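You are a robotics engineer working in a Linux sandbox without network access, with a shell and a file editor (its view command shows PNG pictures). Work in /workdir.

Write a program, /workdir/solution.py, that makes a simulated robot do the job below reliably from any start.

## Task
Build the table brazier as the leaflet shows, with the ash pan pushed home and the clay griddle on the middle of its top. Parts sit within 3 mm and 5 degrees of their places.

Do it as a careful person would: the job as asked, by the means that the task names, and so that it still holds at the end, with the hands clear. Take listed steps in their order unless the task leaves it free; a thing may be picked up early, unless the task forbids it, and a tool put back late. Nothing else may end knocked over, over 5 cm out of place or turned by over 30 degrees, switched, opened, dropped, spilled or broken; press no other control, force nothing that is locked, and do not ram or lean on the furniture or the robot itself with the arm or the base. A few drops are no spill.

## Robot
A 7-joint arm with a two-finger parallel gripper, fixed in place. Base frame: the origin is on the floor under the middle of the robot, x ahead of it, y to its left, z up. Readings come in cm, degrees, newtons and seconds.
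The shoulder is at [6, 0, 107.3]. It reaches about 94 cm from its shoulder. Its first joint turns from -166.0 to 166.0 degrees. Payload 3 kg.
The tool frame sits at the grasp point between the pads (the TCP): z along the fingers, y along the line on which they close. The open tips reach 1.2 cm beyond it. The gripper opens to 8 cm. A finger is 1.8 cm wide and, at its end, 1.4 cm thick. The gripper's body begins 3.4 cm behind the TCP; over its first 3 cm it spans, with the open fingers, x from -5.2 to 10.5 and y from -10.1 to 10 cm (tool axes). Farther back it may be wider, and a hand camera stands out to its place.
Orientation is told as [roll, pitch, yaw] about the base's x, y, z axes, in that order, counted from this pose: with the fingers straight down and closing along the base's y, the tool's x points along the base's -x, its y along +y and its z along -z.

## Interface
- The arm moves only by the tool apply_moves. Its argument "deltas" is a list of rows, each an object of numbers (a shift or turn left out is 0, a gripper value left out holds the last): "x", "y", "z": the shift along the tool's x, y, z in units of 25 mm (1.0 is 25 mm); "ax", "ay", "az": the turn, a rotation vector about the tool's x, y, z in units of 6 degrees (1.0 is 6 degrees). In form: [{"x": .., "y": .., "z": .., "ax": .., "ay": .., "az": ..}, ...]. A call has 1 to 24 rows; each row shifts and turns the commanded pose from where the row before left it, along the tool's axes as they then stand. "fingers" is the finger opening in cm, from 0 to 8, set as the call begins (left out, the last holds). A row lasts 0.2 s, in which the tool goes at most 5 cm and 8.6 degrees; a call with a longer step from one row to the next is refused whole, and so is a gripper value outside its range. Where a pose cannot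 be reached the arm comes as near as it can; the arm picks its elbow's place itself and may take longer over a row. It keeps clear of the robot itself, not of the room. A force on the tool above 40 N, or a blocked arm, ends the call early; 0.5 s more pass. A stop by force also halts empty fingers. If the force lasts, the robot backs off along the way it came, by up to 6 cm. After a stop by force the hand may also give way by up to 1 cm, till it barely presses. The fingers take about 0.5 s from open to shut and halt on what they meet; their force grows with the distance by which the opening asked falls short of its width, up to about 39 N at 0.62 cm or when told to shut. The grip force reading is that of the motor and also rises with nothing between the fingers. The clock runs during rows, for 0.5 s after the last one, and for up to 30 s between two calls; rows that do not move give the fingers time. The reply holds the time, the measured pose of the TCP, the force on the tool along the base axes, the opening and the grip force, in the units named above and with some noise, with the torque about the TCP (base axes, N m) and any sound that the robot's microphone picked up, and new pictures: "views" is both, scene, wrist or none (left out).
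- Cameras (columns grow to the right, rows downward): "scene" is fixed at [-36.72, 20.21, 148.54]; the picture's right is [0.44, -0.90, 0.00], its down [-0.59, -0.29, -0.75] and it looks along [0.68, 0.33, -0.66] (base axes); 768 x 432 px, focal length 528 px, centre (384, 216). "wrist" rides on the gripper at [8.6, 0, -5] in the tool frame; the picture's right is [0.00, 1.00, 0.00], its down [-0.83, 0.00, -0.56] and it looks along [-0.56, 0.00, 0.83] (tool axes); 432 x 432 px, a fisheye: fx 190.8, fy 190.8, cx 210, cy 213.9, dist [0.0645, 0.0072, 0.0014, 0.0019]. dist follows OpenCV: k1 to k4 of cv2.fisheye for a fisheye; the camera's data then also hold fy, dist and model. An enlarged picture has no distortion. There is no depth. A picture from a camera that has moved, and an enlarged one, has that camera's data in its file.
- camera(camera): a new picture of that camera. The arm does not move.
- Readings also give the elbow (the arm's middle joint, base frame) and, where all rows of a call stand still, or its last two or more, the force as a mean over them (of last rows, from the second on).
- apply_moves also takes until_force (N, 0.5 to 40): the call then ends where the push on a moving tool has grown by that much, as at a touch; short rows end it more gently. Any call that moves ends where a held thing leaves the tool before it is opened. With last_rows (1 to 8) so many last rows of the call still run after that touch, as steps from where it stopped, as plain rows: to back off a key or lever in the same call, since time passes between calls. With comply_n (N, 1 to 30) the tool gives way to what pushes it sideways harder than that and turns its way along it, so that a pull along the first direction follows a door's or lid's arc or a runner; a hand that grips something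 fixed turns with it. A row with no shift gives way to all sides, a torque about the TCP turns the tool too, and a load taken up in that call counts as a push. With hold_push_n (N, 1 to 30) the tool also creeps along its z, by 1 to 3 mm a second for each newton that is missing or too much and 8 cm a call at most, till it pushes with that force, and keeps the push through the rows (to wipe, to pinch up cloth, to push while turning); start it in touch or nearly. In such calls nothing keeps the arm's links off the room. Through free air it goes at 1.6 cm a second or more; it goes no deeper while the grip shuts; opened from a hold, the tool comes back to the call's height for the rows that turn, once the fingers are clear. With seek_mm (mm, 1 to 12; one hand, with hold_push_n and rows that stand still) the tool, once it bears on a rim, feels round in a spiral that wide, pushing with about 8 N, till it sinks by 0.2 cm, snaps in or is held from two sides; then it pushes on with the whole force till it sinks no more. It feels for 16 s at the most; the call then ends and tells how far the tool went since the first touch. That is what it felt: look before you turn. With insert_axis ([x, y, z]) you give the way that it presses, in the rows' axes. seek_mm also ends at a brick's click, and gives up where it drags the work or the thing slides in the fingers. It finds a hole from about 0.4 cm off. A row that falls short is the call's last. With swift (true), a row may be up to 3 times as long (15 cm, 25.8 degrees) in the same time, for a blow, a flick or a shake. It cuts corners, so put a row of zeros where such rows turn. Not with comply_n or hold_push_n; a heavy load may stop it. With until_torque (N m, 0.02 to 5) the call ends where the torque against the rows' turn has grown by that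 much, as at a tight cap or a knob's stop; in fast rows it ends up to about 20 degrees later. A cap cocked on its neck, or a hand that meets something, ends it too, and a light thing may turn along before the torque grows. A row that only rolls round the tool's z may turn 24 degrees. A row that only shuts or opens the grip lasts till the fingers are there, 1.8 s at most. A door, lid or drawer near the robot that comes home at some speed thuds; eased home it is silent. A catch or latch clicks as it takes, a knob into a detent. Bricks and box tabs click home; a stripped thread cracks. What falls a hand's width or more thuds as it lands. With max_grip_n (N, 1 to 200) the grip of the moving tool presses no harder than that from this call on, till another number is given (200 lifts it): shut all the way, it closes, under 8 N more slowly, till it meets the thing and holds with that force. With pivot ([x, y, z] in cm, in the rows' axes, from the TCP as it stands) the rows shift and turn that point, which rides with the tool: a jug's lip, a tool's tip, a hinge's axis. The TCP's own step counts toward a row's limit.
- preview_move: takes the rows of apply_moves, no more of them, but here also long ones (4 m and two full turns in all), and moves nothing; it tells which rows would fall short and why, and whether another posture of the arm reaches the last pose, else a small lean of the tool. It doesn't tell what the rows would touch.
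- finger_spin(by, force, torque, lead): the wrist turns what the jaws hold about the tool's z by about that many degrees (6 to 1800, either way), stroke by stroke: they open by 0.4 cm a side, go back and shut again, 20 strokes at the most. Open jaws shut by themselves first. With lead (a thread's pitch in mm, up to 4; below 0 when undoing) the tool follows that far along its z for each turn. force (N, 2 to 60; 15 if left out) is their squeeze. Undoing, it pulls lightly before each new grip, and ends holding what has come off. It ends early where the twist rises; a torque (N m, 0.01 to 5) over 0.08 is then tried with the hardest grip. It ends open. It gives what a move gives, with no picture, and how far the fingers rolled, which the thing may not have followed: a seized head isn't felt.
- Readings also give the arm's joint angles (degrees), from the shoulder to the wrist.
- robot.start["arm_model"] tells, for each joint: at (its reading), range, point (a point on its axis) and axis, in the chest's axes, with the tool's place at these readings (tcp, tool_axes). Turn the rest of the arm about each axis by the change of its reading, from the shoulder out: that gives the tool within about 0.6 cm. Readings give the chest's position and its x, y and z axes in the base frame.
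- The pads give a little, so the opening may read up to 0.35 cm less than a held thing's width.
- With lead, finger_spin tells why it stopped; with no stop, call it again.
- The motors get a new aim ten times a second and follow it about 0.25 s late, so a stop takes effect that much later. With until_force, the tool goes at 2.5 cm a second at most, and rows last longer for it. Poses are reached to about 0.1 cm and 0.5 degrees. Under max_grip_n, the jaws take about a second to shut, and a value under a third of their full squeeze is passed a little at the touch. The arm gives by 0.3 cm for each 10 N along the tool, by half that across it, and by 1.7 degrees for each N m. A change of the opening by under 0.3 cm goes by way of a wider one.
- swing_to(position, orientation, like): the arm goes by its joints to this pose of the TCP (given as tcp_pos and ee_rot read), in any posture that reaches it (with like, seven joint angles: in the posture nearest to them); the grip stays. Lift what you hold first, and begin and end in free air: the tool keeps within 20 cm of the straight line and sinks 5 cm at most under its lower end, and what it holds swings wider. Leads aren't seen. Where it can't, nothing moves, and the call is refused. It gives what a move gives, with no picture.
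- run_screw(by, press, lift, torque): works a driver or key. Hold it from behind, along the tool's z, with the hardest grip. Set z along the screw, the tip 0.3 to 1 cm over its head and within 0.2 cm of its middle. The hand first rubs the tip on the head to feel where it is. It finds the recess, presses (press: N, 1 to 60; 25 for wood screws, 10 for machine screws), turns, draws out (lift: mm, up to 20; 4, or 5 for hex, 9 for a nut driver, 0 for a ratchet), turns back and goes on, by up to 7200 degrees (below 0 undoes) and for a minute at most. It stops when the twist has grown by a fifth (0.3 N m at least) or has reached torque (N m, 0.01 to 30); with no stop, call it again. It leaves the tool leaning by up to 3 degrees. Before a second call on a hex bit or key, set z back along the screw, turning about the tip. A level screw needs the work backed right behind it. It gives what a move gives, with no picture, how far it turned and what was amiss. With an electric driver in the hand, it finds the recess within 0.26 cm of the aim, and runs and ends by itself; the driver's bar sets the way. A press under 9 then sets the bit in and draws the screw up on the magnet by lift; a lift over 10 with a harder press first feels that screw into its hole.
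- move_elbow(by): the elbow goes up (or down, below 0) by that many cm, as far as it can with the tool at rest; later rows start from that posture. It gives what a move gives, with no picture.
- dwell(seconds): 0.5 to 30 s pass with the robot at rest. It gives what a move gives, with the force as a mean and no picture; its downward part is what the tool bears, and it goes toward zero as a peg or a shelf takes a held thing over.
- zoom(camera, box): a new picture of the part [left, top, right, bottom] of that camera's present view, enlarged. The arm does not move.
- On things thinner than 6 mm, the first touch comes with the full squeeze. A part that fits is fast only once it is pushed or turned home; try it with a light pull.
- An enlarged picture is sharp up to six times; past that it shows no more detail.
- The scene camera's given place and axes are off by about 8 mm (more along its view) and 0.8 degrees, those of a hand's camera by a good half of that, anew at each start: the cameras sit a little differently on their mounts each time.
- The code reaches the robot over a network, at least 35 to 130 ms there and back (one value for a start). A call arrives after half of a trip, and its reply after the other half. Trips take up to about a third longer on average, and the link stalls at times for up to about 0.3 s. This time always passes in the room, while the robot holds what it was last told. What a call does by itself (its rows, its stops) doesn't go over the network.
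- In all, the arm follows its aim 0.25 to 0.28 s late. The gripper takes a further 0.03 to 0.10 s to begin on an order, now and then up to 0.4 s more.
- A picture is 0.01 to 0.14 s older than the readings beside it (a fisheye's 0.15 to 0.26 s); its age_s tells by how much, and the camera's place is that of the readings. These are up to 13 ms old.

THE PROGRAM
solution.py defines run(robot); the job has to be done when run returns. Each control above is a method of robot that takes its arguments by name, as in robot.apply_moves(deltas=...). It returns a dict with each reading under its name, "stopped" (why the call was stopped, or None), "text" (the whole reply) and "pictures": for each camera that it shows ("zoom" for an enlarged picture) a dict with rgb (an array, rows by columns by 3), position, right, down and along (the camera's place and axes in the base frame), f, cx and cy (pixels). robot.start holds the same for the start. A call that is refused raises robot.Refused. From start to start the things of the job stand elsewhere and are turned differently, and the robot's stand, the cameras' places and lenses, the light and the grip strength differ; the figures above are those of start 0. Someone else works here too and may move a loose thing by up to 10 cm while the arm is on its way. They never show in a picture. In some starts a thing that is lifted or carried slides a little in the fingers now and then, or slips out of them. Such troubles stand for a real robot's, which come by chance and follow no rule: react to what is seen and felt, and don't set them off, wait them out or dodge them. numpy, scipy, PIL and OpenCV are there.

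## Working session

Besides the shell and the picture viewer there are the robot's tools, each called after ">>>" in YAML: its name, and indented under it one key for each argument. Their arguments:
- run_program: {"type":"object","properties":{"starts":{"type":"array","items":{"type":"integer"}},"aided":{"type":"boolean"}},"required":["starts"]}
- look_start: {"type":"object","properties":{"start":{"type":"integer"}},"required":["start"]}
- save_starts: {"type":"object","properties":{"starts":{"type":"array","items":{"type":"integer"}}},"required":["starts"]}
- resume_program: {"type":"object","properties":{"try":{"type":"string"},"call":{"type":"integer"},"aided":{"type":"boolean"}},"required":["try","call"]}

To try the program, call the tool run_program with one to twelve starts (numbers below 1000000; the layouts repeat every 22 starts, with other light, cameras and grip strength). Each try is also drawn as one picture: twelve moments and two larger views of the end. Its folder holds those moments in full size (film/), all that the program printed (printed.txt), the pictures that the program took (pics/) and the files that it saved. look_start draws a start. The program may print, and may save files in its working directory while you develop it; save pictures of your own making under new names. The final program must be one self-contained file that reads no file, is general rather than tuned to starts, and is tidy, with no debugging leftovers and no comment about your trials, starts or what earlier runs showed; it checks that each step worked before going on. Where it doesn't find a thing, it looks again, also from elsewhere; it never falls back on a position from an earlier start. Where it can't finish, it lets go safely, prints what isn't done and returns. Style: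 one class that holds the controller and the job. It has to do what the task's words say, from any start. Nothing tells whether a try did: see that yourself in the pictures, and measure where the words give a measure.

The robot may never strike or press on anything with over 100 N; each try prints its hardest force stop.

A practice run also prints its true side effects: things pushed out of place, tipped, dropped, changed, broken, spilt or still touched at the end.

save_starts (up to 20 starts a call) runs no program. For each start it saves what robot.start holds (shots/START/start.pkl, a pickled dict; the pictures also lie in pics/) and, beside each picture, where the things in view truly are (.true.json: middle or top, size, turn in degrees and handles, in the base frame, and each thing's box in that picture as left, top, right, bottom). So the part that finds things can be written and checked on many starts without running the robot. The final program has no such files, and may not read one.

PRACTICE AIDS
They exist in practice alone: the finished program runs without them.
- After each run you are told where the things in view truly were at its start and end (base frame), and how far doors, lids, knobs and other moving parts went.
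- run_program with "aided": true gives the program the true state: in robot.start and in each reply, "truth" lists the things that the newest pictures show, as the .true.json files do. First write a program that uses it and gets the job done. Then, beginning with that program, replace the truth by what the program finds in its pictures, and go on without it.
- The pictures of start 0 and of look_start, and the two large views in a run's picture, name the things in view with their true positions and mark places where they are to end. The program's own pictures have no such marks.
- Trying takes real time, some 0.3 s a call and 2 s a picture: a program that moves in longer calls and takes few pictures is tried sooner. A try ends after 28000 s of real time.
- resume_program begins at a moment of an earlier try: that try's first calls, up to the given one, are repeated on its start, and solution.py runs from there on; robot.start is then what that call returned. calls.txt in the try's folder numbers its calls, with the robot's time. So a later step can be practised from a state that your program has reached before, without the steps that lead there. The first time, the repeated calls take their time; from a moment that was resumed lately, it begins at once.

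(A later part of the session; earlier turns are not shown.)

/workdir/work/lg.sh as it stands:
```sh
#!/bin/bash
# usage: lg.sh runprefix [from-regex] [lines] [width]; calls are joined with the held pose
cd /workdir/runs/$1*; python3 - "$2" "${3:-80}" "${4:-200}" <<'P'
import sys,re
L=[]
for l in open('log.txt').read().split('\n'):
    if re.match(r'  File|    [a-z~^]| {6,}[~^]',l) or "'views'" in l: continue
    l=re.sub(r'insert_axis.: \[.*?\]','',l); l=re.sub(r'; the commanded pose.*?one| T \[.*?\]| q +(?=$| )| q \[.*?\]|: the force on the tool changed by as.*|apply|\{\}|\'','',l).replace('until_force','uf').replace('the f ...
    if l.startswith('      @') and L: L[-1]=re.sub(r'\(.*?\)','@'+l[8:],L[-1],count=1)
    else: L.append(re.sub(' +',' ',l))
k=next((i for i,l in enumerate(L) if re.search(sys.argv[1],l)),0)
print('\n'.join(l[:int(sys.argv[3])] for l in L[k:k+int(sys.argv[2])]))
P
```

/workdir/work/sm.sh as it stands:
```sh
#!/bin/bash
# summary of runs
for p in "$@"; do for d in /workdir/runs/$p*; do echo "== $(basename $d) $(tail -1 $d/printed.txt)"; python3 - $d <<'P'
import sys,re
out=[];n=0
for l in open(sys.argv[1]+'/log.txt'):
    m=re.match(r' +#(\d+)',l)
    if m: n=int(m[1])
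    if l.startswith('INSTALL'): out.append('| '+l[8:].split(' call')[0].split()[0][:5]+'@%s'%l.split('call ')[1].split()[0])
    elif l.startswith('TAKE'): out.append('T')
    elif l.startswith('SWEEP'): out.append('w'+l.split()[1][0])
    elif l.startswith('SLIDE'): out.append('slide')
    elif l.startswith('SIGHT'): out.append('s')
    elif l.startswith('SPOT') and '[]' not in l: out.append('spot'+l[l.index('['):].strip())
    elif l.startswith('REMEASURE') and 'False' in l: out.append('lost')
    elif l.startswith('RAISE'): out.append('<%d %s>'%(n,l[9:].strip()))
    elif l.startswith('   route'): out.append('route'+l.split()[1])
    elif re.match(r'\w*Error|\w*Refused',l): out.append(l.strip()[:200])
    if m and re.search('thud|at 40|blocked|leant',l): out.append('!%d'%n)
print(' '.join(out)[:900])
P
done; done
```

>>> run_program:
  starts: [593,594,595,596,597,598,599,600,601,602,603,604]

```text
start 593: the program ran to its end; ended at 601 s after 294 calls; force stops 0; side effects: none; picture: runs/087_start593/film.png
truly, at the start (base frame, cm): pierced wall middle [46.0, 46.4, 79.3], turned -2.0 degrees; handle wall middle [47.3, 49.5, 79.3], turned 178.0 degrees; handle wall middle [40.7, 65.5, 75.5], turned -77.0 degrees; draught wall middle [45.9, 43.1, 79.3], turned -2.0 degrees; ash pan middle [64.5, 47.9, 75.7], turned -147.0 degrees; fire grate middle [56.0, 66.6, 75.5], turned 85.0 degrees; pot frame middle [6.6, 67.5, 75.0], turned 0.0 degrees; clay griddle middle [6.1, 45.3, 75.5], turned 44.0 degrees; wall rack middle [46.1, 49.2, 75.1], turned -2.0 degrees; brazier base middle [28.5, 54.1, 79.9], turned 0.0 degrees
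truly, at the end (base frame, cm): handle wall middle [35.4, 55.4, 80.3], turned -90.0 degrees; draught wall middle [28.5, 49.0, 80.3], turned 0.0 degrees; ash pan middle [28.6, 53.5, 77.5], turned 0.0 degrees; fire grate middle [28.6, 55.6, 81.1], turned 0.0 degrees; pot frame middle [28.5, 55.6, 85.9], turned 0.0 degrees; clay griddle middle [28.7, 55.6, 88.5], turned 0.0 degrees; brazier base middle [28.6, 54.2, 79.9], turned 0.0 degrees; wall rack middle [46.1, 49.2, 75.1], turned -2.0 degrees; brazier leaflet middle [31.5, 85.4, 87.3], turned 0.0 degrees
calls 294 t 600.6 real 1114 cpu 109

start 594: the program ran to its end; ended at 659 s after 288 calls; force stops 0; side effects: none; picture: runs/087_start594/film.png
truly, at the start (base frame, cm): pierced wall middle [43.0, 47.6, 79.3], turned -9.0 degrees; handle wall middle [43.5, 50.8, 79.3], turned -9.0 degrees; handle wall middle [36.1, 67.9, 75.5], turned -96.0 degrees; draught wall middle [42.5, 44.3, 79.3], turned -9.0 degrees; ash pan middle [60.7, 46.4, 75.7], turned -4.0 degrees; fire grate middle [57.2, 72.0, 75.5], turned 166.0 degrees; pot frame middle [1.0, 67.5, 75.0], turned 0.0 degrees; clay griddle middle [2.8, 48.9, 75.5], turned 21.0 degrees; wall rack middle [43.5, 50.3, 75.1], turned -9.0 degrees; brazier base middle [23.5, 54.1, 79.9], turned 0.0 degrees
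truly, at the end (base frame, cm): pierced wall middle [23.4, 62.2, 80.3], turned -1.0 degrees; handle wall middle [30.2, 55.5, 80.3], turned -91.0 degrees; handle wall middle [16.7, 55.6, 80.3], turned 89.0 degrees; draught wall middle [23.3, 49.1, 80.3], turned -1.0 degrees; ash pan middle [23.3, 53.6, 77.5], turned -1.0 degrees; fire grate middle [57.2, 82.0, 75.5], turned 162.0 degrees; pot frame middle [1.0, 67.5, 75.0], turned 0.0 degrees; clay griddle middle [2.8, 48.9, 75.5], turned 21.0 degrees; wall rack middle [43.3, 49.8, 75.1], turned -9.0 degrees; brazier base middle [23.4, 54.3, 79.9], turned -1.0 degrees; brazier leaflet middle [26.5, 85.4, 87.3], turned 0.0 degrees
Not done: grate, pot frame, griddle
calls 288 t 659.1 real 1114 cpu 139

start 595: the program ran to its end; ended at 702 s after 342 calls; force stops 1, the hardest at 40 N; side effects: none; picture: runs/087_start595/film.png
truly, at the start (base frame, cm): pierced wall middle [51.4, 36.1, 79.3], turned -3.0 degrees; handle wall middle [48.0, 56.4, 75.5], turned -115.0 degrees; handle wall middle [51.7, 43.9, 79.3], turned -3.0 degrees; draught wall middle [51.2, 32.7, 79.3], turned -3.0 degrees; ash pan middle [69.6, 36.3, 75.7], turned -6.0 degrees; fire grate middle [67.2, 59.0, 75.5], turned 82.0 degrees; pot frame middle [5.7, 60.2, 75.0], turned -90.0 degrees; clay griddle middle [13.0, 39.0, 75.5], turned 20.0 degrees; brazier base middle [33.5, 44.1, 79.9], turned 0.0 degrees; ring bracket middle [-11.1, 47.6, 75.7], turned 4.0 degrees; hinge fork middle [-10.7, 37.5, 76.8], turned 0.0 degrees; brazier leaflet middle [36.5, 75.4, 87.3], turned 0.0 degrees
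truly, at the end (base frame, cm): handle wall middle [26.8, 45.4, 80.3], turned 90.0 degrees; handle wall middle [40.3, 45.6, 80.3], turned -90.0 degrees; draught wall middle [33.5, 39.0, 80.3], turned 0.0 degrees; ash pan middle [33.5, 43.5, 77.5], turned 0.0 degrees; fire grate middle [33.6, 45.5, 81.1], turned 0.0 degrees; pot frame middle [33.5, 45.5, 85.9], turned -90.0 degrees; clay griddle middle [33.4, 45.5, 88.5], turned 178.0 degrees; brazier base middle [33.5, 44.2, 79.9], turned 0.0 degrees; wall rack middle [51.5, 39.0, 75.1], turned -2.0 degrees; brazier leaflet middle [36.5, 75.4, 87.3], turned 0.0 degrees
calls 342 t 702.2 real 1248 cpu 152

start 596: the program ran to its end; ended at 766 s after 357 calls; force stops 0; side effects: none; picture: runs/087_start596/film.png
truly, at the start (base frame, cm): pierced wall middle [47.3, 40.8, 79.3], turned -4.0 degrees; handle wall middle [44.5, 59.5, 75.5], turned -52.0 degrees; handle wall middle [47.9, 48.6, 79.3], turned -4.0 degrees; draught wall middle [47.0, 37.5, 79.3], turned -4.0 degrees; ash pan middle [63.4, 40.8, 75.7], turned 173.0 degrees; fire grate middle [62.5, 63.8, 75.5], turned 102.0 degrees; pot frame middle [6.0, 62.5, 75.0], turned 0.0 degrees; clay griddle middle [4.9, 42.5, 75.5], turned 106.0 degrees
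truly, at the end (base frame, cm): pierced wall middle [28.6, 57.1, 80.3], turned 0.0 degrees; handle wall middle [21.8, 50.5, 80.3], turned 90.0 degrees; draught wall middle [28.6, 44.0, 80.3], turned 0.0 degrees; ash pan middle [28.6, 48.4, 77.5], turned 0.0 degrees; fire grate middle [28.6, 50.5, 81.1], turned 180.0 degrees; pot frame middle [28.6, 50.6, 85.9], turned 0.0 degrees; clay griddle middle [28.6, 50.5, 88.5], turned -178.0 degrees; brazier base middle [28.5, 49.1, 79.9], turned 0.0 degrees; wall rack middle [47.5, 43.4, 75.1], turned -4.0 degrees; brazier leaflet middle [31.5, 80.4, 87.3], turned 0.0 degrees
calls 357 t 765.4 real 1232 cpu 131

start 597: the program ran to its end; ended at 612 s after 287 calls; force stops 0; side effects: none; picture: runs/087_start597/film.png
truly, at the start (base frame, cm): pierced wall middle [42.1, 42.0, 79.3], turned -4.0 degrees; handle wall middle [42.4, 45.3, 79.3], turned -4.0 degrees; handle wall middle [39.5, 57.3, 75.6], turned -15.0 degrees; draught wall middle [41.9, 38.7, 79.3], turned -4.0 degrees; ash pan middle [59.0, 42.3, 75.7], turned -17.0 degrees; fire grate middle [56.9, 64.8, 75.5], turned -16.0 degrees; pot frame middle [1.0, 62.5, 75.0], turned 0.0 degrees; clay griddle middle [3.0, 44.0, 75.5], turned 20.0 degrees; wall rack middle [42.3, 44.8, 75.1], turned -4.0 degrees
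truly, at the end (base frame, cm): handle wall middle [30.3, 50.5, 80.3], turned -90.0 degrees; handle wall middle [16.7, 50.5, 80.3], turned 90.0 degrees; draught wall middle [23.6, 44.0, 80.3], turned 0.0 degrees; ash pan middle [23.5, 48.5, 77.5], turned 0.0 degrees; fire grate middle [23.4, 50.6, 81.1], turned 0.0 degrees; pot frame middle [23.5, 50.5, 85.9], turned 0.0 degrees; clay griddle middle [23.6, 50.5, 88.5], turned 0.0 degrees; brazier base middle [23.5, 49.2, 79.9], turned 0.0 degrees; wall rack middle [42.3, 44.7, 75.1], turned -4.0 degrees; brazier leaflet middle [26.5, 80.4, 87.3], turned 0.0 degrees
calls 287 t 611.6 real 1095 cpu 125

start 598: the program ran to its end; ended at 664 s after 325 calls; force stops 0; side effects: none; picture: runs/087_start598/film.png
truly, at the start (base frame, cm): pierced wall middle [43.0, 37.2, 79.3], turned 0.0 degrees; handle wall middle [31.1, 58.2, 75.5], turned -168.0 degrees; handle wall middle [42.8, 29.0, 75.8], turned 38.0 degrees; draught wall middle [43.0, 33.9, 79.3], turned 0.0 degrees; ash pan middle [58.5, 41.1, 75.7], turned 0.0 degrees; fire grate middle [56.0, 58.0, 75.5], turned 0.0 degrees; pot frame middle [1.0, 57.5, 75.0], turned 0.0 degrees; clay griddle middle [3.0, 39.0, 75.5], turned 20.0 degrees; wall rack middle [43.0, 40.0, 75.1], turned 0.0 degrees; brazier base middle [23.5, 44.1, 79.9], turned 0.0 degrees
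truly, at the end (base frame, cm): handle wall middle [16.9, 45.5, 80.3], turned 90.0 degrees; draught wall middle [23.7, 39.0, 80.3], turned 0.0 degrees; ash pan middle [23.7, 43.5, 77.5], turned 0.0 degrees; fire grate middle [23.6, 45.6, 81.1], turned 0.0 degrees; pot frame middle [23.7, 45.5, 85.9], turned 0.0 degrees; clay griddle middle [23.8, 45.5, 88.5], turned 0.0 degrees; brazier base middle [23.6, 44.2, 79.9], turned 0.0 degrees; wall rack middle [43.0, 40.0, 75.1], turned 0.0 degrees; brazier leaflet middle [26.5, 75.4, 87.3], turned 0.0 degrees
calls 325 t 664.1 real 1244 cpu 138

start 599: the program ran to its end; ended at 572 s after 292 calls; force stops 0; side effects: none; picture: runs/087_start599/film.png
truly, at the start (base frame, cm): pierced wall middle [58.8, 4.4, 79.3], turned -44.0 degrees; handle wall middle [61.1, 6.7, 79.3], turned -44.0 degrees; handle wall middle [72.7, 18.9, 75.5], turned -99.0 degrees; draught wall middle [56.5, 2.0, 79.3], turned -44.0 degrees; ash pan middle [74.0, -3.1, 75.7], turned -36.0 degrees; fire grate middle [87.8, 8.9, 75.5], turned 143.0 degrees; pot frame middle [44.9, 50.6, 75.0], turned -45.0 degrees; clay griddle middle [33.2, 36.1, 75.5], turned -25.0 degrees; brazier base middle [51.4, 25.2, 79.9], turned -45.0 degrees; wall rack middle [60.8, 6.4, 75.1], turned -44.0 degrees; brazier leaflet middle [75.6, 45.2, 87.3], turned -45.0 degrees
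truly, at the end (base frame, cm): handle wall middle [57.1, 21.4, 80.3], turned -135.0 degrees; handle wall middle [47.6, 31.0, 80.3], turned 45.0 degrees; draught wall middle [47.8, 21.5, 80.3], turned -45.0 degrees; ash pan middle [50.9, 24.7, 77.5], turned -45.0 degrees; fire grate middle [52.4, 26.2, 81.1], turned 135.0 degrees; pot frame middle [52.4, 26.2, 85.9], turned -45.0 degrees; clay griddle middle [52.4, 26.2, 88.5], turned -46.0 degrees; brazier base middle [51.4, 25.2, 79.9], turned -45.0 degrees; brazier leaflet middle [75.6, 45.2, 87.3], turned -45.0 degrees; wall rack middle [60.8, 6.4, 75.1], turned -44.0 degrees
calls 292 t 572.1 real 1030 cpu 101

start 600: the program ran to its end; ended at 676 s after 333 calls; force stops 0; side effects: none; picture: runs/087_start600/film.png
truly, at the start (base frame, cm): pierced wall middle [51.8, 37.6, 79.3], turned -7.0 degrees; handle wall middle [65.8, 49.1, 75.5], turned -162.0 degrees; handle wall middle [51.4, 52.6, 75.6], turned 128.0 degrees; draught wall middle [51.4, 34.2, 79.3], turned -7.0 degrees; ash pan middle [70.3, 33.9, 75.7], turned -28.0 degrees; fire grate middle [69.3, 62.4, 75.5], turned 69.0 degrees; pot frame middle [11.0, 57.5, 75.0], turned 0.0 degrees; clay griddle middle [11.5, 38.1, 75.5], turned 166.0 degrees; hinge fork middle [-10.7, 37.5, 76.8], turned 0.0 degrees; ring bracket middle [-11.1, 47.6, 75.7], turned 4.0 degrees; column sleeve middle [-20.0, 38.5, 77.7], turned 0.0 degrees; hinge pin middle [-30.0, 35.7, 74.9], turned 0.0 degrees; brazier base middle [33.5, 44.1, 79.9], turned 0.0 degrees
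truly, at the end (base frame, cm): handle wall middle [26.7, 45.6, 80.3], turned 90.0 degrees; ash pan middle [33.5, 43.4, 77.5], turned 0.0 degrees; pot frame middle [33.4, 45.6, 85.9], turned 0.0 degrees; clay griddle middle [33.4, 45.6, 88.5], turned -179.0 degrees; brazier base middle [33.5, 44.1, 79.9], turned 0.0 degrees; wall rack middle [51.8, 40.4, 75.1], turned -5.0 degrees; brazier leaflet middle [36.5, 75.4, 87.3], turned 0.0 degrees
calls 333 t 675.9 real 1254 cpu 136

start 601: the program ran to its end; ended at 579 s after 312 calls; force stops 0; side effects: none; picture: runs/087_start601/film.png
truly, at the start (base frame, cm): pierced wall middle [48.1, 34.1, 79.3], turned -2.0 degrees; handle wall middle [45.5, 57.2, 75.5], turned -50.0 degrees; handle wall middle [48.3, 41.9, 79.3], turned -2.0 degrees; draught wall middle [48.0, 30.8, 79.3], turned -2.0 degrees; ash pan middle [63.4, 39.7, 75.7], turned -1.0 degrees; fire grate middle [62.6, 58.2, 75.5], turned 82.0 degrees; pot frame middle [6.0, 57.5, 75.0], turned 0.0 degrees; clay griddle middle [8.0, 39.0, 75.5], turned 20.0 degrees; brazier base middle [28.5, 44.1, 79.9], turned 0.0 degrees; wall rack middle [48.2, 36.9, 75.1], turned -2.0 degrees; hinge fork middle [-15.7, 37.5, 76.8], turned 0.0 degrees
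truly, at the end (base frame, cm): handle wall middle [21.7, 45.6, 80.3], turned 90.0 degrees; handle wall middle [35.2, 45.6, 80.3], turned -90.0 degrees; draught wall middle [28.5, 39.0, 80.3], turned 0.0 degrees; ash pan middle [28.4, 43.5, 77.5], turned 0.0 degrees; fire grate middle [28.5, 45.4, 81.1], turned 0.0 degrees; pot frame middle [28.5, 45.5, 85.9], turned 0.0 degrees; clay griddle middle [28.5, 45.5, 88.5], turned 0.0 degrees; brazier base middle [28.5, 44.2, 79.9], turned 0.0 degrees; brazier leaflet middle [31.5, 75.4, 87.3], turned 0.0 degrees; wall rack middle [48.1, 37.0, 75.1], turned -2.0 degrees
calls 312 t 578.6 real 1067 cpu 107

start 602: the program ran to its end; ended at 459 s after 180 calls; force stops 0; side effects: none; picture: runs/087_start602/film.png
truly, at the start (base frame, cm): pierced wall middle [46.6, 36.6, 79.3], turned 2.0 degrees; handle wall middle [42.8, 56.8, 75.9], turned 88.0 degrees; handle wall middle [48.7, 52.0, 76.0], turned -111.0 degrees; draught wall middle [46.8, 33.3, 79.3], turned 2.0 degrees; ash pan middle [64.5, 46.7, 75.7], turned 12.0 degrees; fire grate middle [63.3, 64.9, 75.5], turned 92.0 degrees; pot frame middle [6.2, 55.9, 75.0], turned 178.0 degrees; clay griddle middle [8.0, 37.1, 75.5], turned 175.0 degrees; ring bracket middle [-16.1, 47.6, 75.7], turned 4.0 degrees; brazier base middle [28.5, 44.1, 79.9], turned 0.0 degrees; hinge fork middle [-15.7, 37.5, 76.8], turned 0.0 degrees; brazier leaflet middle [31.5, 75.4, 87.3], turned 0.0 degrees
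truly, at the end (base frame, cm): pierced wall middle [28.4, 52.0, 80.3], turned 0.0 degrees; handle wall middle [42.9, 56.1, 75.9], turned 86.0 degrees; handle wall middle [48.9, 51.1, 76.0], turned -112.0 degrees; draught wall middle [47.2, 32.3, 79.3], turned 1.0 degrees; ash pan middle [64.5, 46.7, 75.7], turned 12.0 degrees; fire grate middle [63.3, 64.9, 75.5], turned 92.0 degrees; pot frame middle [6.2, 55.9, 75.0], turned 178.0 degrees; clay griddle middle [8.0, 37.1, 75.5], turned 175.0 degrees; wall rack middle [47.1, 38.5, 75.1], turned 1.0 degrees; brazier base middle [28.5, 44.1, 79.9], turned 0.0 degrees; brazier leaflet middle [31.5, 75.4, 87.3], turned 0.0 degrees
Not done: handle wall, handle wall, draught wall, ash pan, grate, pot frame, griddle
calls 180 t 459.2 real 759 cpu 133

start 603: the program ran to its end; ended at 563 s after 284 calls; force stops 0; side effects: none; picture: runs/087_start603/film.png
truly, at the start (base frame, cm): pierced wall middle [41.3, 39.5, 79.3], turned 1.0 degrees; handle wall middle [40.9, 59.4, 75.5], turned 157.0 degrees; handle wall middle [41.3, 47.4, 79.3], turned 1.0 degrees; draught wall middle [41.4, 36.2, 79.3], turned 1.0 degrees; ash pan middle [58.5, 45.9, 75.7], turned 10.0 degrees; fire grate middle [59.1, 63.5, 75.5], turned 9.0 degrees; pot frame middle [1.0, 62.5, 75.0], turned 0.0 degrees; clay griddle middle [4.8, 43.1, 75.5], turned 87.0 degrees; wall rack middle [41.3, 42.3, 75.1], turned 1.0 degrees; brazier base middle [23.5, 49.1, 79.9], turned 0.0 degrees
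truly, at the end (base frame, cm): pierced wall middle [23.6, 57.1, 80.3], turned 0.0 degrees; handle wall middle [16.8, 50.5, 80.3], turned 90.0 degrees; handle wall middle [30.3, 50.5, 80.3], turned -90.0 degrees; draught wall middle [23.5, 44.0, 80.3], turned 0.0 degrees; ash pan middle [23.5, 48.4, 77.5], turned 0.0 degrees; pot frame middle [23.5, 50.5, 85.9], turned 0.0 degrees; clay griddle middle [23.5, 50.5, 88.5], turned -179.0 degrees; brazier base middle [23.6, 49.1, 79.9], turned 0.0 degrees; wall rack middle [41.3, 42.4, 75.1], turned 1.0 degrees; brazier leaflet middle [26.5, 80.4, 87.3], turned 0.0 degrees
calls 284 t 562.4 real 1048 cpu 113

start 604: the program ran to its end; ended at 561 s after 279 calls; force stops 0; side effects: none; picture: runs/087_start604/film.png
truly, at the start (base frame, cm): pierced wall middle [54.8, 1.5, 79.3], turned -34.0 degrees; handle wall middle [75.9, 11.4, 75.5], turned 148.0 degrees; handle wall middle [59.2, 8.0, 79.3], turned -34.0 degrees; draught wall middle [52.9, -1.2, 79.3], turned -34.0 degrees; ash pan middle [70.1, -6.2, 75.7], turned -45.0 degrees; fire grate middle [92.7, 16.1, 75.5], turned -52.0 degrees; pot frame middle [41.4, 47.0, 75.0], turned -45.0 degrees; clay griddle middle [25.8, 35.6, 75.5], turned -122.0 degrees; wall rack middle [56.4, 3.8, 75.1], turned -34.0 degrees
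truly, at the end (base frame, cm): pierced wall middle [53.4, 27.3, 80.3], turned -45.0 degrees; handle wall middle [53.7, 17.9, 80.3], turned -135.0 degrees; draught wall middle [44.2, 17.9, 80.3], turned -45.0 degrees; ash pan middle [47.3, 21.1, 77.5], turned -44.0 degrees; fire grate middle [48.8, 22.6, 81.1], turned -45.0 degrees; pot frame middle [48.9, 22.7, 85.9], turned -45.0 degrees; clay griddle middle [48.8, 22.7, 88.5], turned -45.0 degrees; brazier base middle [47.9, 21.7, 79.9], turned -45.0 degrees; wall rack middle [56.3, 3.8, 75.1], turned -34.0 degrees; brazier leaflet middle [72.3, 41.5, 87.3], turned -45.0 degrees
calls 279 t 561.0 real 1035 cpu 103
```

```bash
cd /workdir/work && ./sm.sh 087 2>&1 | grep -v "^==" | cut -c1-360; ./lg.sh 087_start594 'INSTALL grate' 42 170; grep -n -B14 -A6 "above 40\|force on the tool\|over 40" ../runs/087_start595/log.txt | cut -c1-210 | head -50
```

```text
| pierc@20 T s | handl@45 T route-0.2 s | handl@75 slide T s s wT | draug@135 T s wT | ash@165 T s s route-0.7 route-0.7 | grate@203 slide route-0.2 T s s | pot@243 T s s | gridd@267 T s s
| pierc@20 T s | handl@46 T <58 travel the handle wall slipped out of the fingers> lost T s s T s wT | handl@130 slide T s s wT <176 enter the handle wall slipped out of the fingers> | draug@186 T s | ash@212 T s s route-0.7 route-0.7 | grate@264 slide lost <271 slide the grate is no longer where it was> route-0.7 <279 travel the arm did not arrive> route-0.
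| pierc@20 T route-0.2 s | handl@46 T s | handl@71 slide T s s wT | draug@127 T s wF s wT | ash@174 T lost <179 take the ash pan is no longer where it was> T s s | grate@221 slide T s s | pot@265 T !274 s s | gridd@293 T s <306 travel the griddle slipped out of the fingers> T s s
| pierc@21 T s wT | handl@51 T s wF s wT | handl@94 slide T <120 glide the handle wall slipped out of the fingers> T s route-0.2 s wT | draug@172 T s | ash@202 T s T s s route-0.7 | grate@262 slide T s s | pot@305 T s s | gridd@334 T s s
| pierc@20 T s | handl@48 T s | handl@74 slide T s s wT | draug@131 T s | ash@156 T s s | grate@192 slide T s s | pot@233 T s s | gridd@258 T s s
| pierc@20 T s wT | handl@50 T s route-0.7 s wT | handl@90 T s s wT route-0.7 | draug@133 T s wF s wT | ash@178 T s s | grate@217 T <226 take the fingers did not get the grate> slide T s s | pot@272 T s s | gridd@299 T s s
| pierc@20 T s wT | handl@50 T s | handl@77 T s s | draug@112 T s wT | ash@145 T s s | grate@182 slide T s s | pot@224 T lost <231 take the pot frame is no longer where it was> T s s | gridd@266 T s s
| pierc@20 T s | handl@46 T s s T s wT | handl@107 T s s | draug@139 T s | ash@164 T s s | grate@199 slide slide T s <239 travel the grate slipped out of the fingers> T s s | pot@271 T s s | gridd@299 T lost <304 take the griddle is no longer where it was> T s s
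| pierc@20 T s | handl@45 T s wT | handl@82 slide T s s | draug@123 T s wT | ash@158 T s s | grate@193 T s s s | pot@237 T s s | gridd@262 T s <275 travel the griddle slipped out of the fingers> T s s
| pierc@20 T s wT | handl@48 T <58 take the handle wall slipped out of the fingers> slide lost T <87 take the handle wall slipped out of the fingers> lost lost T <104 take the handle wall slipped out of the fingers> lost slide T <136 take something came up with the handle wall> T <159 take the handle wall slipped out of the fingers> lost T <179 glide the han
| pierc@20 T s | handl@45 T s wT | handl@74 T s s wT | draug@118 T s | ash@143 T s s | grate@178 slide T s s s | pot@225 T s s | gridd@255 T s s
| pierc@20 T s | handl@48 T s | handl@77 T s route-0.2 s | draug@111 T s | ash@137 T s s | grate@173 slide T s s | pot@215 T s s | gridd@248 T s s
INSTALL grate call 264 cpu 122
ROUND call 264
 #265 t600.1 10 (29.51 14.63 13.74 | -0.3 -19.9 25.1) F [-0.5, -0.2, 0.1] w 0.03 18.9 
REMEASURE grate True (33.54 16.71 0.12 | 0.0 0.0 -13.6) change (-0.02 0.19 -0.01 | -0.0 0.0 0.0) d049_re_grate
SLIDE grate (31.03 13.16 1.91 | -0.0 20.0 -120.0) [-7.5 -7.5 0. ] 
 #268 t613.6 24 {fingers: 0.0} (31.10 13.40 8.57 | -8.0 17.4 -149.0) F [1.9, 0.6, 0.5] w 0.03 18.9 
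 #269 t615.0 4 {fingers: 0.0} (31.30 13.22 8.10 | -0.1 20.0 -120.0) F [0.3, 0.0, -0.8] w 0.03 18.2
 #270 t616.3 move_0 {by: 1.68} (31.28 13.17 8.02 | -0.3 20.0 -120.2) F [0.1, 0.8, 0.0] w 0.03 18.9 
REMEASURE grate False (33.54 16.71 0.12 | 0.0 0.0 -13.6) change (0.00 -0.00 0.00 | 0.0 0.0 0.0) d050_re_grate
RAISE in slide the grate is no longer where it was
PRINT the grate is no longer where it was
 #273 t620.0 5 {uf: 10, fingers: 1.53} (31.24 13.20 12.03 | -0.2 20.0 -120.2) F [0.3, 0.3, 1.0] w 1.51 0.0
ROUND call 273
 #274 t625.7 24 (30.01 14.59 13.58 | -8.0 -17.7 53.9) F [-0.5, 0.3, 0.8] w 1.51 0.1 
 #275 t627.1 4 (29.61 14.85 13.99 | -0.1 -20.1 24.9) F [-0.5, 0.4, 0.6] w 1.51 0.0
 #276 t628.2 move_0 {by: 0.97} (29.65 14.83 13.97 | -0.2 -20.1 25.0) F [-0.4, -0.7, -0.4] w 1.51 0.1 
REMEASURE grate True (33.51 26.69 0.13 | -0.0 -0.0 162.4) change (-2.39 9.69 0.01 | 0.0 0.0 176.1) d051_re_grate
 route -0.7 18
 #279 t635.9 19 (16.63 3.91 13.84 | -31.2 12.0 -28.4) F [-0.1, -0.6, 0.9] w 1.51 0.0 out of reach, approached as far as the arm can: row 12 (row 12: the arm is stretched;
RAISE in travel the arm did not arrive
PRINT the arm did not arrive
 #280 t638.0 6 {uf: 10, fingers: 3.01} (16.55 3.85 17.37 | -31.0 12.0 -28.8) F [-1.0, -0.1, 0.5] w 3.03 0.0 out of reach, approached as far as the arm can: row 6 (row 6: 
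ROUND call 280
 route -0.7 10
 #281 t641.7 12 (16.13 2.94 14.50 | -34.4 11.3 -31.4) F [0.1, -0.2, -0.3] w 3.03 0.1 out of reach, approached as far as the arm can: row 5 (row 5: the arm is stretched; s
RAISE in travel the arm did not arrive
PRINT the arm did not arrive
 #282 t643.3 6 {uf: 10, fingers: 4.53} (16.06 2.93 16.41 | -34.5 11.5 -31.7) F [-0.1, -0.1, -1.0] w 4.47 0.1 out of reach, approached as far as the arm can: row 4 (row 4:
ROUND call 282
 route -0.7 10
 #283 t646.4 12 (15.77 2.77 14.43 | -35.5 11.5 -31.8) F [0.5, 0.2, 0.1] w 4.47 0.0 out of reach, approached as far as the arm can: row 4 (row 4: the arm is stretched; sho
RAISE in travel the arm did not arrive
PRINT the arm did not arrive
 #284 t648.1 5 {uf: 10, fingers: 5.97} (15.72 2.69 16.97 | -35.4 11.5 -31.8) F [0.6, 0.1, -0.1] w 5.99 0.1 out of reach, approached as far as the arm can: row 4 (row 4: t
ROUND call 284
 route -0.7 10
 #285 t651.0 12 (15.57 2.96 14.49 | -35.4 11.3 -32.2) F [-0.3, -0.2, 0.4] w 5.99 0.1 out of reach, approached as far as the arm can: row 4 (row 4: the arm is stretched; s
RAISE in travel the arm did not arrive
PRINT the arm did not arrive
 #286 t653.4 5 {uf: 10, fingers: 7.49} (15.61 2.64 18.47 | -35.5 11.3 -32.3) F [0.3, -0.5, -0.4] w 7.5 0.0
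ROUND call 286
 route -0.7 10
47-   #32 t83.2 apply14 {} (0.13 6.74 20.46 | 0.1 -0.1 179.7) F [0.5, 0.0, -1.3] T [0.01, 0.01, 0.02] w 0.22 32.8 q [48, 17, 15, 117, -6, 47, -114]  
48-   #33 t84.0 apply1 {'views': 'wrist'} (0.10 6.73 20.43 | 0.1 -0.2 179.7) F [0.04, -0.15, -1.69] T [0.0, 0.01, 0.0] w 0.22 33.1 q   
49-   BASE (0.00 0.09 0.01 | -0.0 0.0 -0.2) 0.86/1010
50-SIGHT pierced wall base (0.00 0.09 0.01 | -0.0 0.0 -0.2) item (0.13 6.61 12.02 | -0.2 -0.0 -0.1) from grip (-0.02 -0.03 -0.06 | -0.1 0.2 0.0) ['0.90/226', '0.86/226', '0.84/157']  d004_sight_pierced_wall
51-   #36 t85.7 apply2 {'until_force': 6} (-0.05 6.57 19.82 | 0.1 -0.2 179.9) F [-0.2, -0.3, -2.1] T [-0.01, -0.01, 0.03] w 0.22 33.1 q   
52-      @ (0.00 6.54 11.42 | -0.2 -0.0 -0.1)
53-   #37 t86.5 apply1 {'until_force': 6} (0.02 6.70 19.77 | 0.1 -0.2 179.9) F [-0.8, -0.2, -2.5] T [0.01, -0.01, 0.01] w 0.22 32.5 q   
54-      @ (0.07 6.67 11.37 | -0.2 -0.0 -0.1)
55-   #38 t90.1 apply15 {'until_force': 3} (0.00 6.63 18.80 | 0.1 -0.2 179.9) F [0.3, -0.1, -2.6] T [-0.03, 0.01, 0.03] w 0.22 33.0 q [48, 18, 15, 118, -6, 45, -114]  
56-      @ (0.05 6.60 10.40 | -0.2 -0.0 -0.1)
57-   #39 t92.3 apply8 {'until_force': 4} (-0.08 6.58 17.47 | -0.0 -0.2 179.9) F [0.5, 0.2, -1.8] T [-0.01, -0.01, 0.01] w 0.22 33.5 q [48, 19, 15, 118, -7, 43, -113]  
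58-      @ (-0.03 6.56 9.07 | -0.1 -0.0 -0.1)
59-   #40 t96.5 apply18 {'until_force': 6} (-0.09 6.64 10.74 | 0.1 -0.1 180.0) F [-0.3, -0.8, -2.7] T [0.0, -0.03, -0.01] w 0.22 33.7 q [48, 27, 14, 118, -10, 36, -111]  
60-      @ (-0.02 6.61 2.34 | -0.2 -0.1 0.0)
61:   #41 t98.7 apply11 {'until_force': 4} (-0.09 6.62 10.31 | 0.1 -0.1 179.9) F [0.4, -0.3, -1.7] T [0.01, 0.01, 0.04] w 0.22 33.5 q [48, 27, 14, 118, -11, 35, -110] stopped in row 8: the force on the tool cha
62-      @ (-0.02 6.59 1.91 | -0.2 -0.1 -0.1)
63-   #42 t100.1 apply3 {'fingers': 1.3} (-0.09 6.62 10.31 | 0.1 -0.1 180.0) F [0.04, -0.02, -0.55] T [0.04, -0.01, -0.02] w 1.29 0.2 q   
64-   #43 t103.0 apply5 {'until_force': 10} (-0.04 6.75 16.03 | 0.1 -0.1 180.0) F [0.0, 0.2, -0.7] T [0.03, 0.0, -0.01] w 1.29 0.0 q   
65-ROUND call 43
66-   #44 t107.1 apply16 {} (-2.11 2.72 18.65 | 0.5 -20.3 61.9) F [-0.7, -0.5, -0.5] T [0.01, -0.01, 0.01] w 1.29 0.0 q [61, 7, 2, 142, 1, 11, -1]  
67-   #45 t107.9 apply1 {'views': 'wrist'} (-2.09 2.73 18.66 | 0.4 -20.3 62.1) F [-0.19, -0.13, 0.1] T [-0.07, -0.01, 0.03] w 1.29 0.1 q   
--
85-      @ (18.29 -1.78 3.82 | 1.4 -0.0 -2.4)
86-   #57 t128.4 apply3 {} (18.24 -1.93 12.16 | -1.5 -0.2 177.5) F [-0.1, -0.21, -2.38] T [0.01, -0.04, -0.03] w 0.22 33.3 q   
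87-   #58 t133.5 apply21 {} (6.55 0.08 20.41 | -0.1 -0.2 90.0) F [0.1, 0.5, -3.2] T [0.02, -0.03, 0.01] w 0.22 32.8 q [41, 13, 13, 122, -4, 45, -34]  
88-   #59 t134.3 apply1 {'views': 'wrist'} (6.54 0.08 20.36 | -0.1 -0.2 90.0) F [-0.1, 0.04, -2.67] T [0.0, 0.04, 0.03] w 0.22 32.5 q   
89-   BASE (0.03 0.02 -0.01 | 0.0 -0.0 -0.4) 0.60/1064
90-SIGHT handle wall base (0.03 0.02 -0.01 | 0.0 -0.0 -0.4) item (6.61 0.03 12.09 | 0.1 -0.3 -89.5) from grip (-0.01 -0.03 -0.03 | 0.0 0.4 -0.0) ['0.78/192', '0.82/192', '0.65/155']  d009_sight_handle_wall
91-   #62 t137.2 apply2 {'until_force': 6} (6.61 -0.05 19.64 | 0.4 -0.4 89.9) F [-0.2, -0.6, -1.8] T [0.03, -0.06, -0.02] w 0.22 32.6 q   
92-      @ (6.64 -0.09 11.35 | -0.4 -0.1 -90.0)
93-   #63 t140.6 apply14 {'until_force': 3} (6.52 0.04 18.54 | 0.4 -0.3 89.9) F [0.3, -0.1, -2.6] T [-0.01, 0.01, 0.02] w 0.22 33.2 q [41, 15, 12, 123, -4, 43, -34]  
94-      @ (6.55 -0.01 10.25 | -0.4 -0.2 -90.0)
95-   #64 t142.6 apply7 {'until_force': 4} (6.60 -0.05 17.51 | 0.4 -0.3 89.9) F [-0.3, 1.3, -2.9] T [-0.02, 0.01, -0.02] w 0.22 33.3 q [41, 16, 12, 123, -4, 42, -34]  
96-      @ (6.63 -0.10 9.22 | -0.4 -0.2 -90.0)
97-   #65 t146.8 apply18 {'until_force': 6} (6.56 0.09 10.53 | 0.4 -0.3 89.9) F [0.3, -0.7, -2.7] T [0.02, 0.04, 0.01] w 0.22 33.1 q [44, 24, 9, 123, -6, 33, -33]  
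98-      @ (6.59 0.04 2.24 | -0.4 -0.2 -90.0)
99:   #66 t148.9 apply10 {'until_force': 4} (6.54 0.10 10.13 | 0.4 -0.3 89.9) F [-1.0, 0.8, -2.9] T [-0.01, -0.03, -0.03] w 0.22 33.4 q [44, 24, 9, 123, -6, 33, -33] stopped in row 7: the force on the tool chan
100-      @ (6.57 0.05 1.84 | -0.4 -0.2 -90.0)
101-   #67 t150.1 apply3 {'fingers': 1.3} (6.54 0.11 10.14 | 0.4 -0.3 89.9) F [-0.02, 0.12, -0.73] T [0.01, -0.04, 0.0] w 1.33 0.0 q   
102-   #68 t153.0 apply5 {'until_force': 10} (6.53 -0.06 15.96 | 0.4 -0.4 89.9) F [0.4, -0.7, -0.8] T [0.01, 0.03, 0.01] w 1.33 0.0 q   
103-ROUND call 68
104-   #69 t156.7 apply14 {} (2.40 0.67 18.76 | 0.6 -20.5 -7.7) F [-0.2, 0.6, -0.1] T [0.03, 0.02, 0.02] w 1.33 0.0 q [66, 10, -6, 131, -32, 34, 94]  
105-   #70 t157.6 apply1 {'views': 'wrist'} (2.38 0.67 18.72 | 0.5 -20.4 -7.4) F [0.29, -0.3, 0.28] T [-0.02, -0.01, -0.01] w 1.33 0.0 q   
--
108-REMEASURE handle wall True (18.64 9.02 2.28 | 104.9 -1.1 -115.9) change (-0.03 -0.17 -0.05 | -1.2 -0.3 0.9)  d011_re_handle_wall
109-INSTALL handle wall call 71 cpu 47
110-ROUND call 71
111-   #72 t160.0 apply6 {} (13.88 11.66 14.38 | -0.4 -4.8 -37.2) F [-0.2, -0.1, 0.4] T [0.0, 0.01, 0.02] w 1.33 0.1 q   
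112-   #73 t160.8 apply1 {'views': 'wrist'} (13.92 11.63 14.35 | -0.3 -4.8 -37.2) F [0.36, 0.18, 0.03] T [-0.03, -0.02, 0.05] w 1.33 0.0 q   
113-   BASE (-0.03 -0.02 -0.00 | 0.0 -0.0 -0.3) 0.73/445
```

View /workdir/runs/087_start594/film.png

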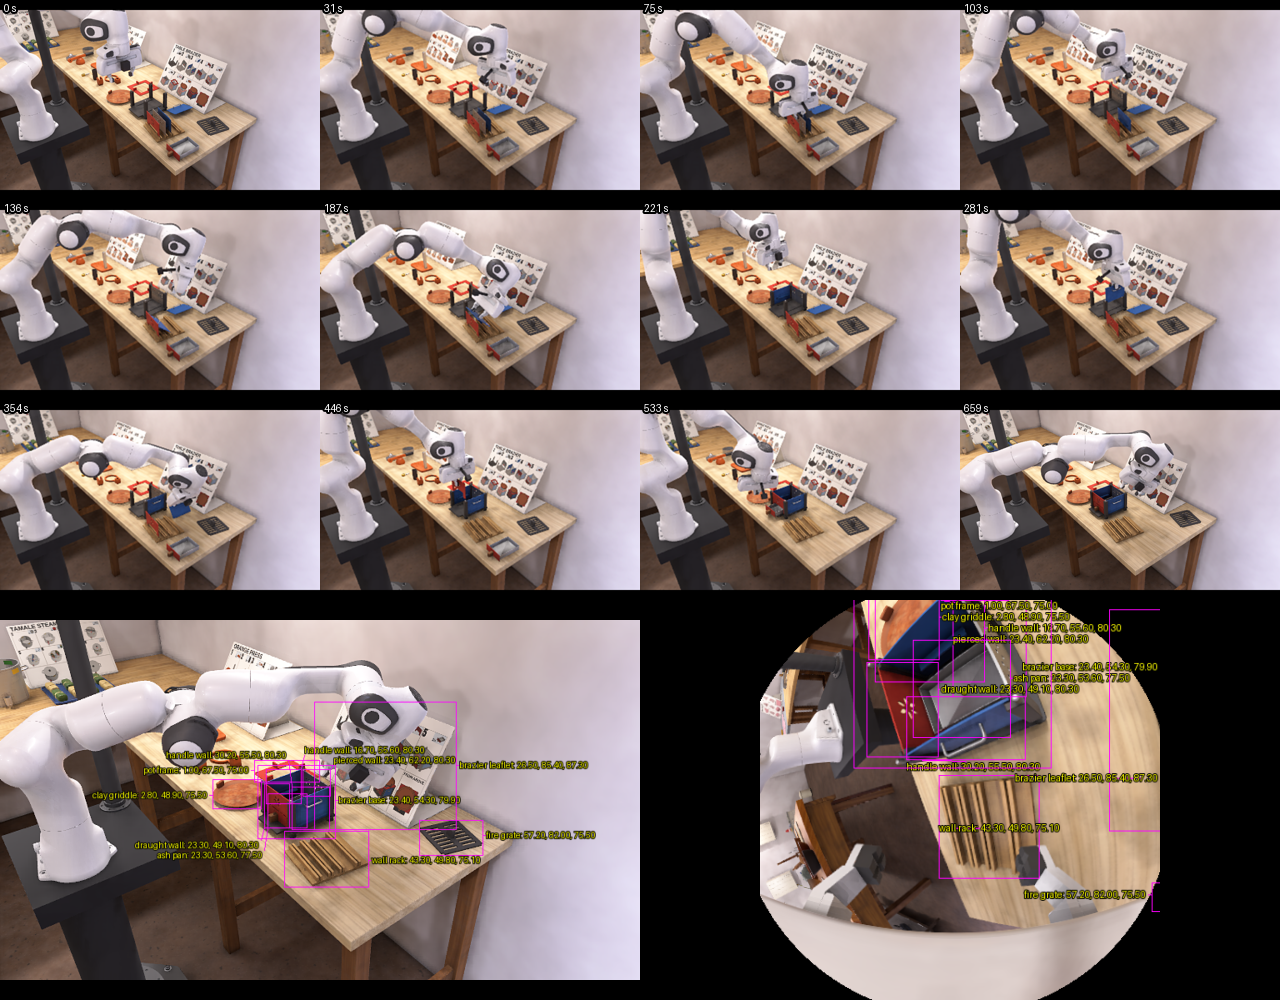

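```bash
cd /workdir/work && ./lg.sh 087_start595 'INSTALL pot' 26 260; grep -h "#274" ../runs/087_start595/log.txt; for r in 593 596; do grep -B3 -A3 "route -0.7" ../runs/087_start$r/log.txt | cut -c1-200; done
```

```text
INSTALL pot frame call 265 cpu 112
ROUND call 265
 #266 t544.8 10 (-25.51 14.67 14.04 | 0.0 9.8 0.1) F [0.5, -0.5, 0.5] w 3.0 0.1 
REMEASURE pot frame True (-27.76 14.80 0.05 | 0.0 -0.0 90.4) change (0.15 0.00 -0.00 | -0.0 0.0 -0.0) d042_re_pot_frame
TAKE pot frame (6.50 0.00 1.65 | 0.0 -0.0 -90.0) open 4.16 scoop 0 short 0.0
 #269 t549.5 4 {fingers: 4.16} (-27.91 21.26 7.74 | 0.2 -0.1 0.3) F [0.9, -0.5, 0.9] w 4.19 0.1
REMEASURE pot frame True (-27.76 14.80 0.05 | 0.0 -0.0 90.4) change (-0.00 -0.00 -0.00 | -0.0 0.0 0.0) d043_re_pot_frame
 #272 t552.7 3 {uf: 6} (-27.95 21.26 4.10 | -0.2 0.0 0.2) F [-0.3, 0.1, -0.6] w 4.19 0.0
 #273 t554.5 6 {uf: 5} (-27.71 21.40 1.61 | -0.2 0.1 0.2) F [0.0, 0.3, -0.1] w 4.19 0.2
 #274 t555.5 4 {fingers: 0.0} (-27.71 21.40 1.64 | -0.1 0.1 0.3) F [-0.02, -0.83, 1.75] w 2.39 33.0 STOP 1: the force on the tool passed its limit at 40 N (the readings are from after the stop) 
 #275 t556.9 4 {fingers: 0.0} (-27.71 21.40 1.64 | 0.1 0.1 0.2) F [-0.02, 0.0, 0.86] w 2.39 33.6
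 #276 t558.9 7 {uf: 15} @(-27.79 14.91 3.12 | 0.0 0.1 90.3) F [0.5, -0.3, -4.1] w 2.39 33.6 
 #277 t560.1 3 (-27.72 21.44 4.67 | -0.1 0.1 0.2) F [-0.08, 0.07, -3.99] w 2.39 33.1
SIGHT pot frame base (0.00 0.00 0.00 | 0.0 0.0 -0.0) item (-27.79 14.87 3.09 | -0.1 0.3 90.3) from grip (0.20 -0.04 -0.04 | 0.2 -0.2 -0.1) [0.85/315] d044_sight_pot_frame
 #279 t566.1 21 (0.14 6.47 14.83 | -0.1 0.0 -0.1) F [-0.5, -0.6, -3.4] w 2.39 32.7 
 BASE (-0.05 -0.09 -0.00 | 0.0 -0.0 0.1) 0.50/892
SIGHT pot frame base (-0.05 -0.09 -0.00 | 0.0 -0.0 0.1) item (0.09 -0.03 13.20 | -0.1 0.4 89.9) from grip (0.17 -0.06 -0.02 | 0.2 -0.2 -0.1) [0.84/315, 0.84/334, 0.68/346] d045_sight_pot_frame
 #283 t575.5 3 {uf: 6} @(-0.07 0.07 12.32 | -0.1 -0.1 90.0) F [-0.8, -0.3, -3.1] w 2.39 32.8
 #284 t576.3 1 {uf: 6} @(-0.05 0.04 12.31 | -0.1 -0.1 89.9) F [0.0, 0.1, -4.4] w 2.39 33.1
 #285 t577.1 1 {uf: 6} @(0.02 -0.08 12.30 | -0.1 -0.1 89.9) F [-0.2, -0.5, -3.7] w 2.39 33.1
 #286 t577.9 1 {uf: 6} @(0.03 -0.03 12.28 | -0.1 -0.1 89.9) F [0.5, 0.4, -3.6] w 2.39 33.2
 #287 t581.1 13 {uf: 3} @(0.01 0.06 11.23 | -0.1 -0.1 89.9) F [0.5, -0.3, -4.0] w 2.39 33.0 
 #288 t583.2 9 {uf: 4} @(0.03 0.04 10.93 | -0.1 0.1 89.9) F [0.6, 0.2, -4.2] w 2.39 33.2 STOP 7
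 #289 t584.6 3 {fingers: 4.16} (0.14 6.56 12.59 | 0.6 0.3 -0.3) F [0.01, -0.08, -0.31] w 4.2 0.0
 #290 t587.6 5 {uf: 10} (0.09 6.62 18.28 | 0.5 0.4 -0.3) F [-0.4, 0.1, -0.1] w 4.2 0.0
ROUND call 290
   #274 t555.5 apply4 {'fingers': 0.0} (-27.71 21.40 1.64 | -0.1 0.1 0.3) F [-0.02, -0.83, 1.75] T [-0.11, -0.05, -0.09] w 2.39 33.0 q  stopped in row 1: the force on the tool passed its limit at 40 N (the readings are from after the stop); the commanded pose is now the measured one 
   #191 t381.5 apply1 {'views': 'wrist'} (2.10 -8.53 16.32 | -0.4 10.0 -25.3) F [0.17, 0.14, -0.09] T [0.0, -0.01, 0.04] w 3.27 0.0 q   
   BASE (-0.09 -0.03 -0.01 | -0.0 -0.0 0.2) 0.71/900
REMEASURE ash pan True (-0.02 -12.20 1.78 | 0.2 -0.2 -0.3) change (-0.02 0.00 -0.02 | 0.2 -0.2 -0.3)  d028_re_ash_pan
   route -0.7 69
   #193 t389.3 apply24 {'fingers': 0.0} (-0.50 -17.18 16.36 | 3.6 -7.1 160.1) F [0.2, -0.4, -0.7] T [0.01, -0.02, 0.04] w 0.01 18.9 q [32, 1, 26, 144, 9, 40, -109]  
   #194 t395.0 apply17 {'fingers': 0.0} (0.03 -17.05 7.51 | 0.3 15.2 -89.8) F [-1.2, 1.0, -0.5] T [0.0, -0.02, 0.0] w 0.01 18.7 q [-8, 31, 51, 146, -74, 12, -161]  
   #195 t396.8 apply4 {'until_force': 6} (-0.01 -17.07 4.25 | -0.3 14.9 -90.0) F [-0.5, -0.2, -0.7] T [-0.03, 0.0, -0.03] w 0.01 18.7 q   
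--
   #197 t404.6 apply17 {'until_force': 4} (-0.03 -10.66 4.36 | -0.3 14.9 -90.0) F [0.2, -0.5, -0.4] T [0.02, -0.02, -0.05] w 0.01 18.9 q [4, 41, 46, 134, -77, 17, -156] stopped in row 12: the force on
   #198 t405.7 apply2 {} (-0.09 -12.65 5.39 | -0.3 14.9 -90.0) F [-0.7, -0.5, 0.4] T [0.0, 0.0, 0.0] w 0.01 18.8 q   
ROUND call 198
   route -0.7 57
   #199 t413.2 apply24 {} (2.49 -3.62 16.43 | 6.9 3.8 109.7) F [1.3, 0.6, -0.7] T [0.01, 0.01, 0.0] w 0.01 18.8 q [26, 27, 40, 114, -18, 54, -34]  
   #200 t415.2 apply6 {} (0.93 0.09 16.48 | 0.0 9.8 66.8) F [-0.5, -0.1, 0.0] T [0.01, -0.02, 0.01] w 0.01 18.9 q   
   #201 t416.3 move_0 {'by': 0.96} (0.93 0.08 16.49 | 0.0 9.8 66.7) F [0.4, 0.1, -0.2] T [0.03, 0.0, -0.02] w 0.01 18.8 q [47, 28, 22, 106, -12, 58, 8]  
   #248 t504.3 apply1 {'views': 'wrist'} (2.53 -7.43 16.32 | -0.0 10.4 2.9) F [-0.21, 0.12, -0.16] T [-0.01, -0.02, 0.02] w 3.31 0.2 q   
   BASE (0.03 -0.01 -0.02 | -0.0 0.0 0.1) 0.75/1108
REMEASURE ash pan True (0.03 -12.37 1.82 | 0.1 0.0 -0.4) change (0.03 -0.17 0.02 | 0.1 0.0 -0.4)  d040_re_ash_pan
   route -0.7 60
   #250 t512.5 apply24 {'fingers': 0.0} (-7.80 -21.89 16.31 | 15.4 -20.4 -177.7) F [-0.4, -1.0, -0.8] T [0.0, -0.04, 0.02] w 0.02 19.5 q [65, -7, -6, 153, 8, 59, -132]  
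   #251 t518.3 apply15 {'fingers': 0.0} (0.09 -17.26 7.31 | 0.2 15.0 -90.1) F [-0.1, 0.3, -0.4] T [0.0, 0.01, 0.04] w 0.02 19.7 q [139, -60, -108, 152, -97, 42, -159]  
   #252 t520.1 apply4 {'until_force': 6} (-0.12 -17.43 4.43 | 0.2 15.0 -90.1) F [1.0, 0.9, -0.4] T [0.02, 0.02, 0.02] w 0.02 19.5 q   
```

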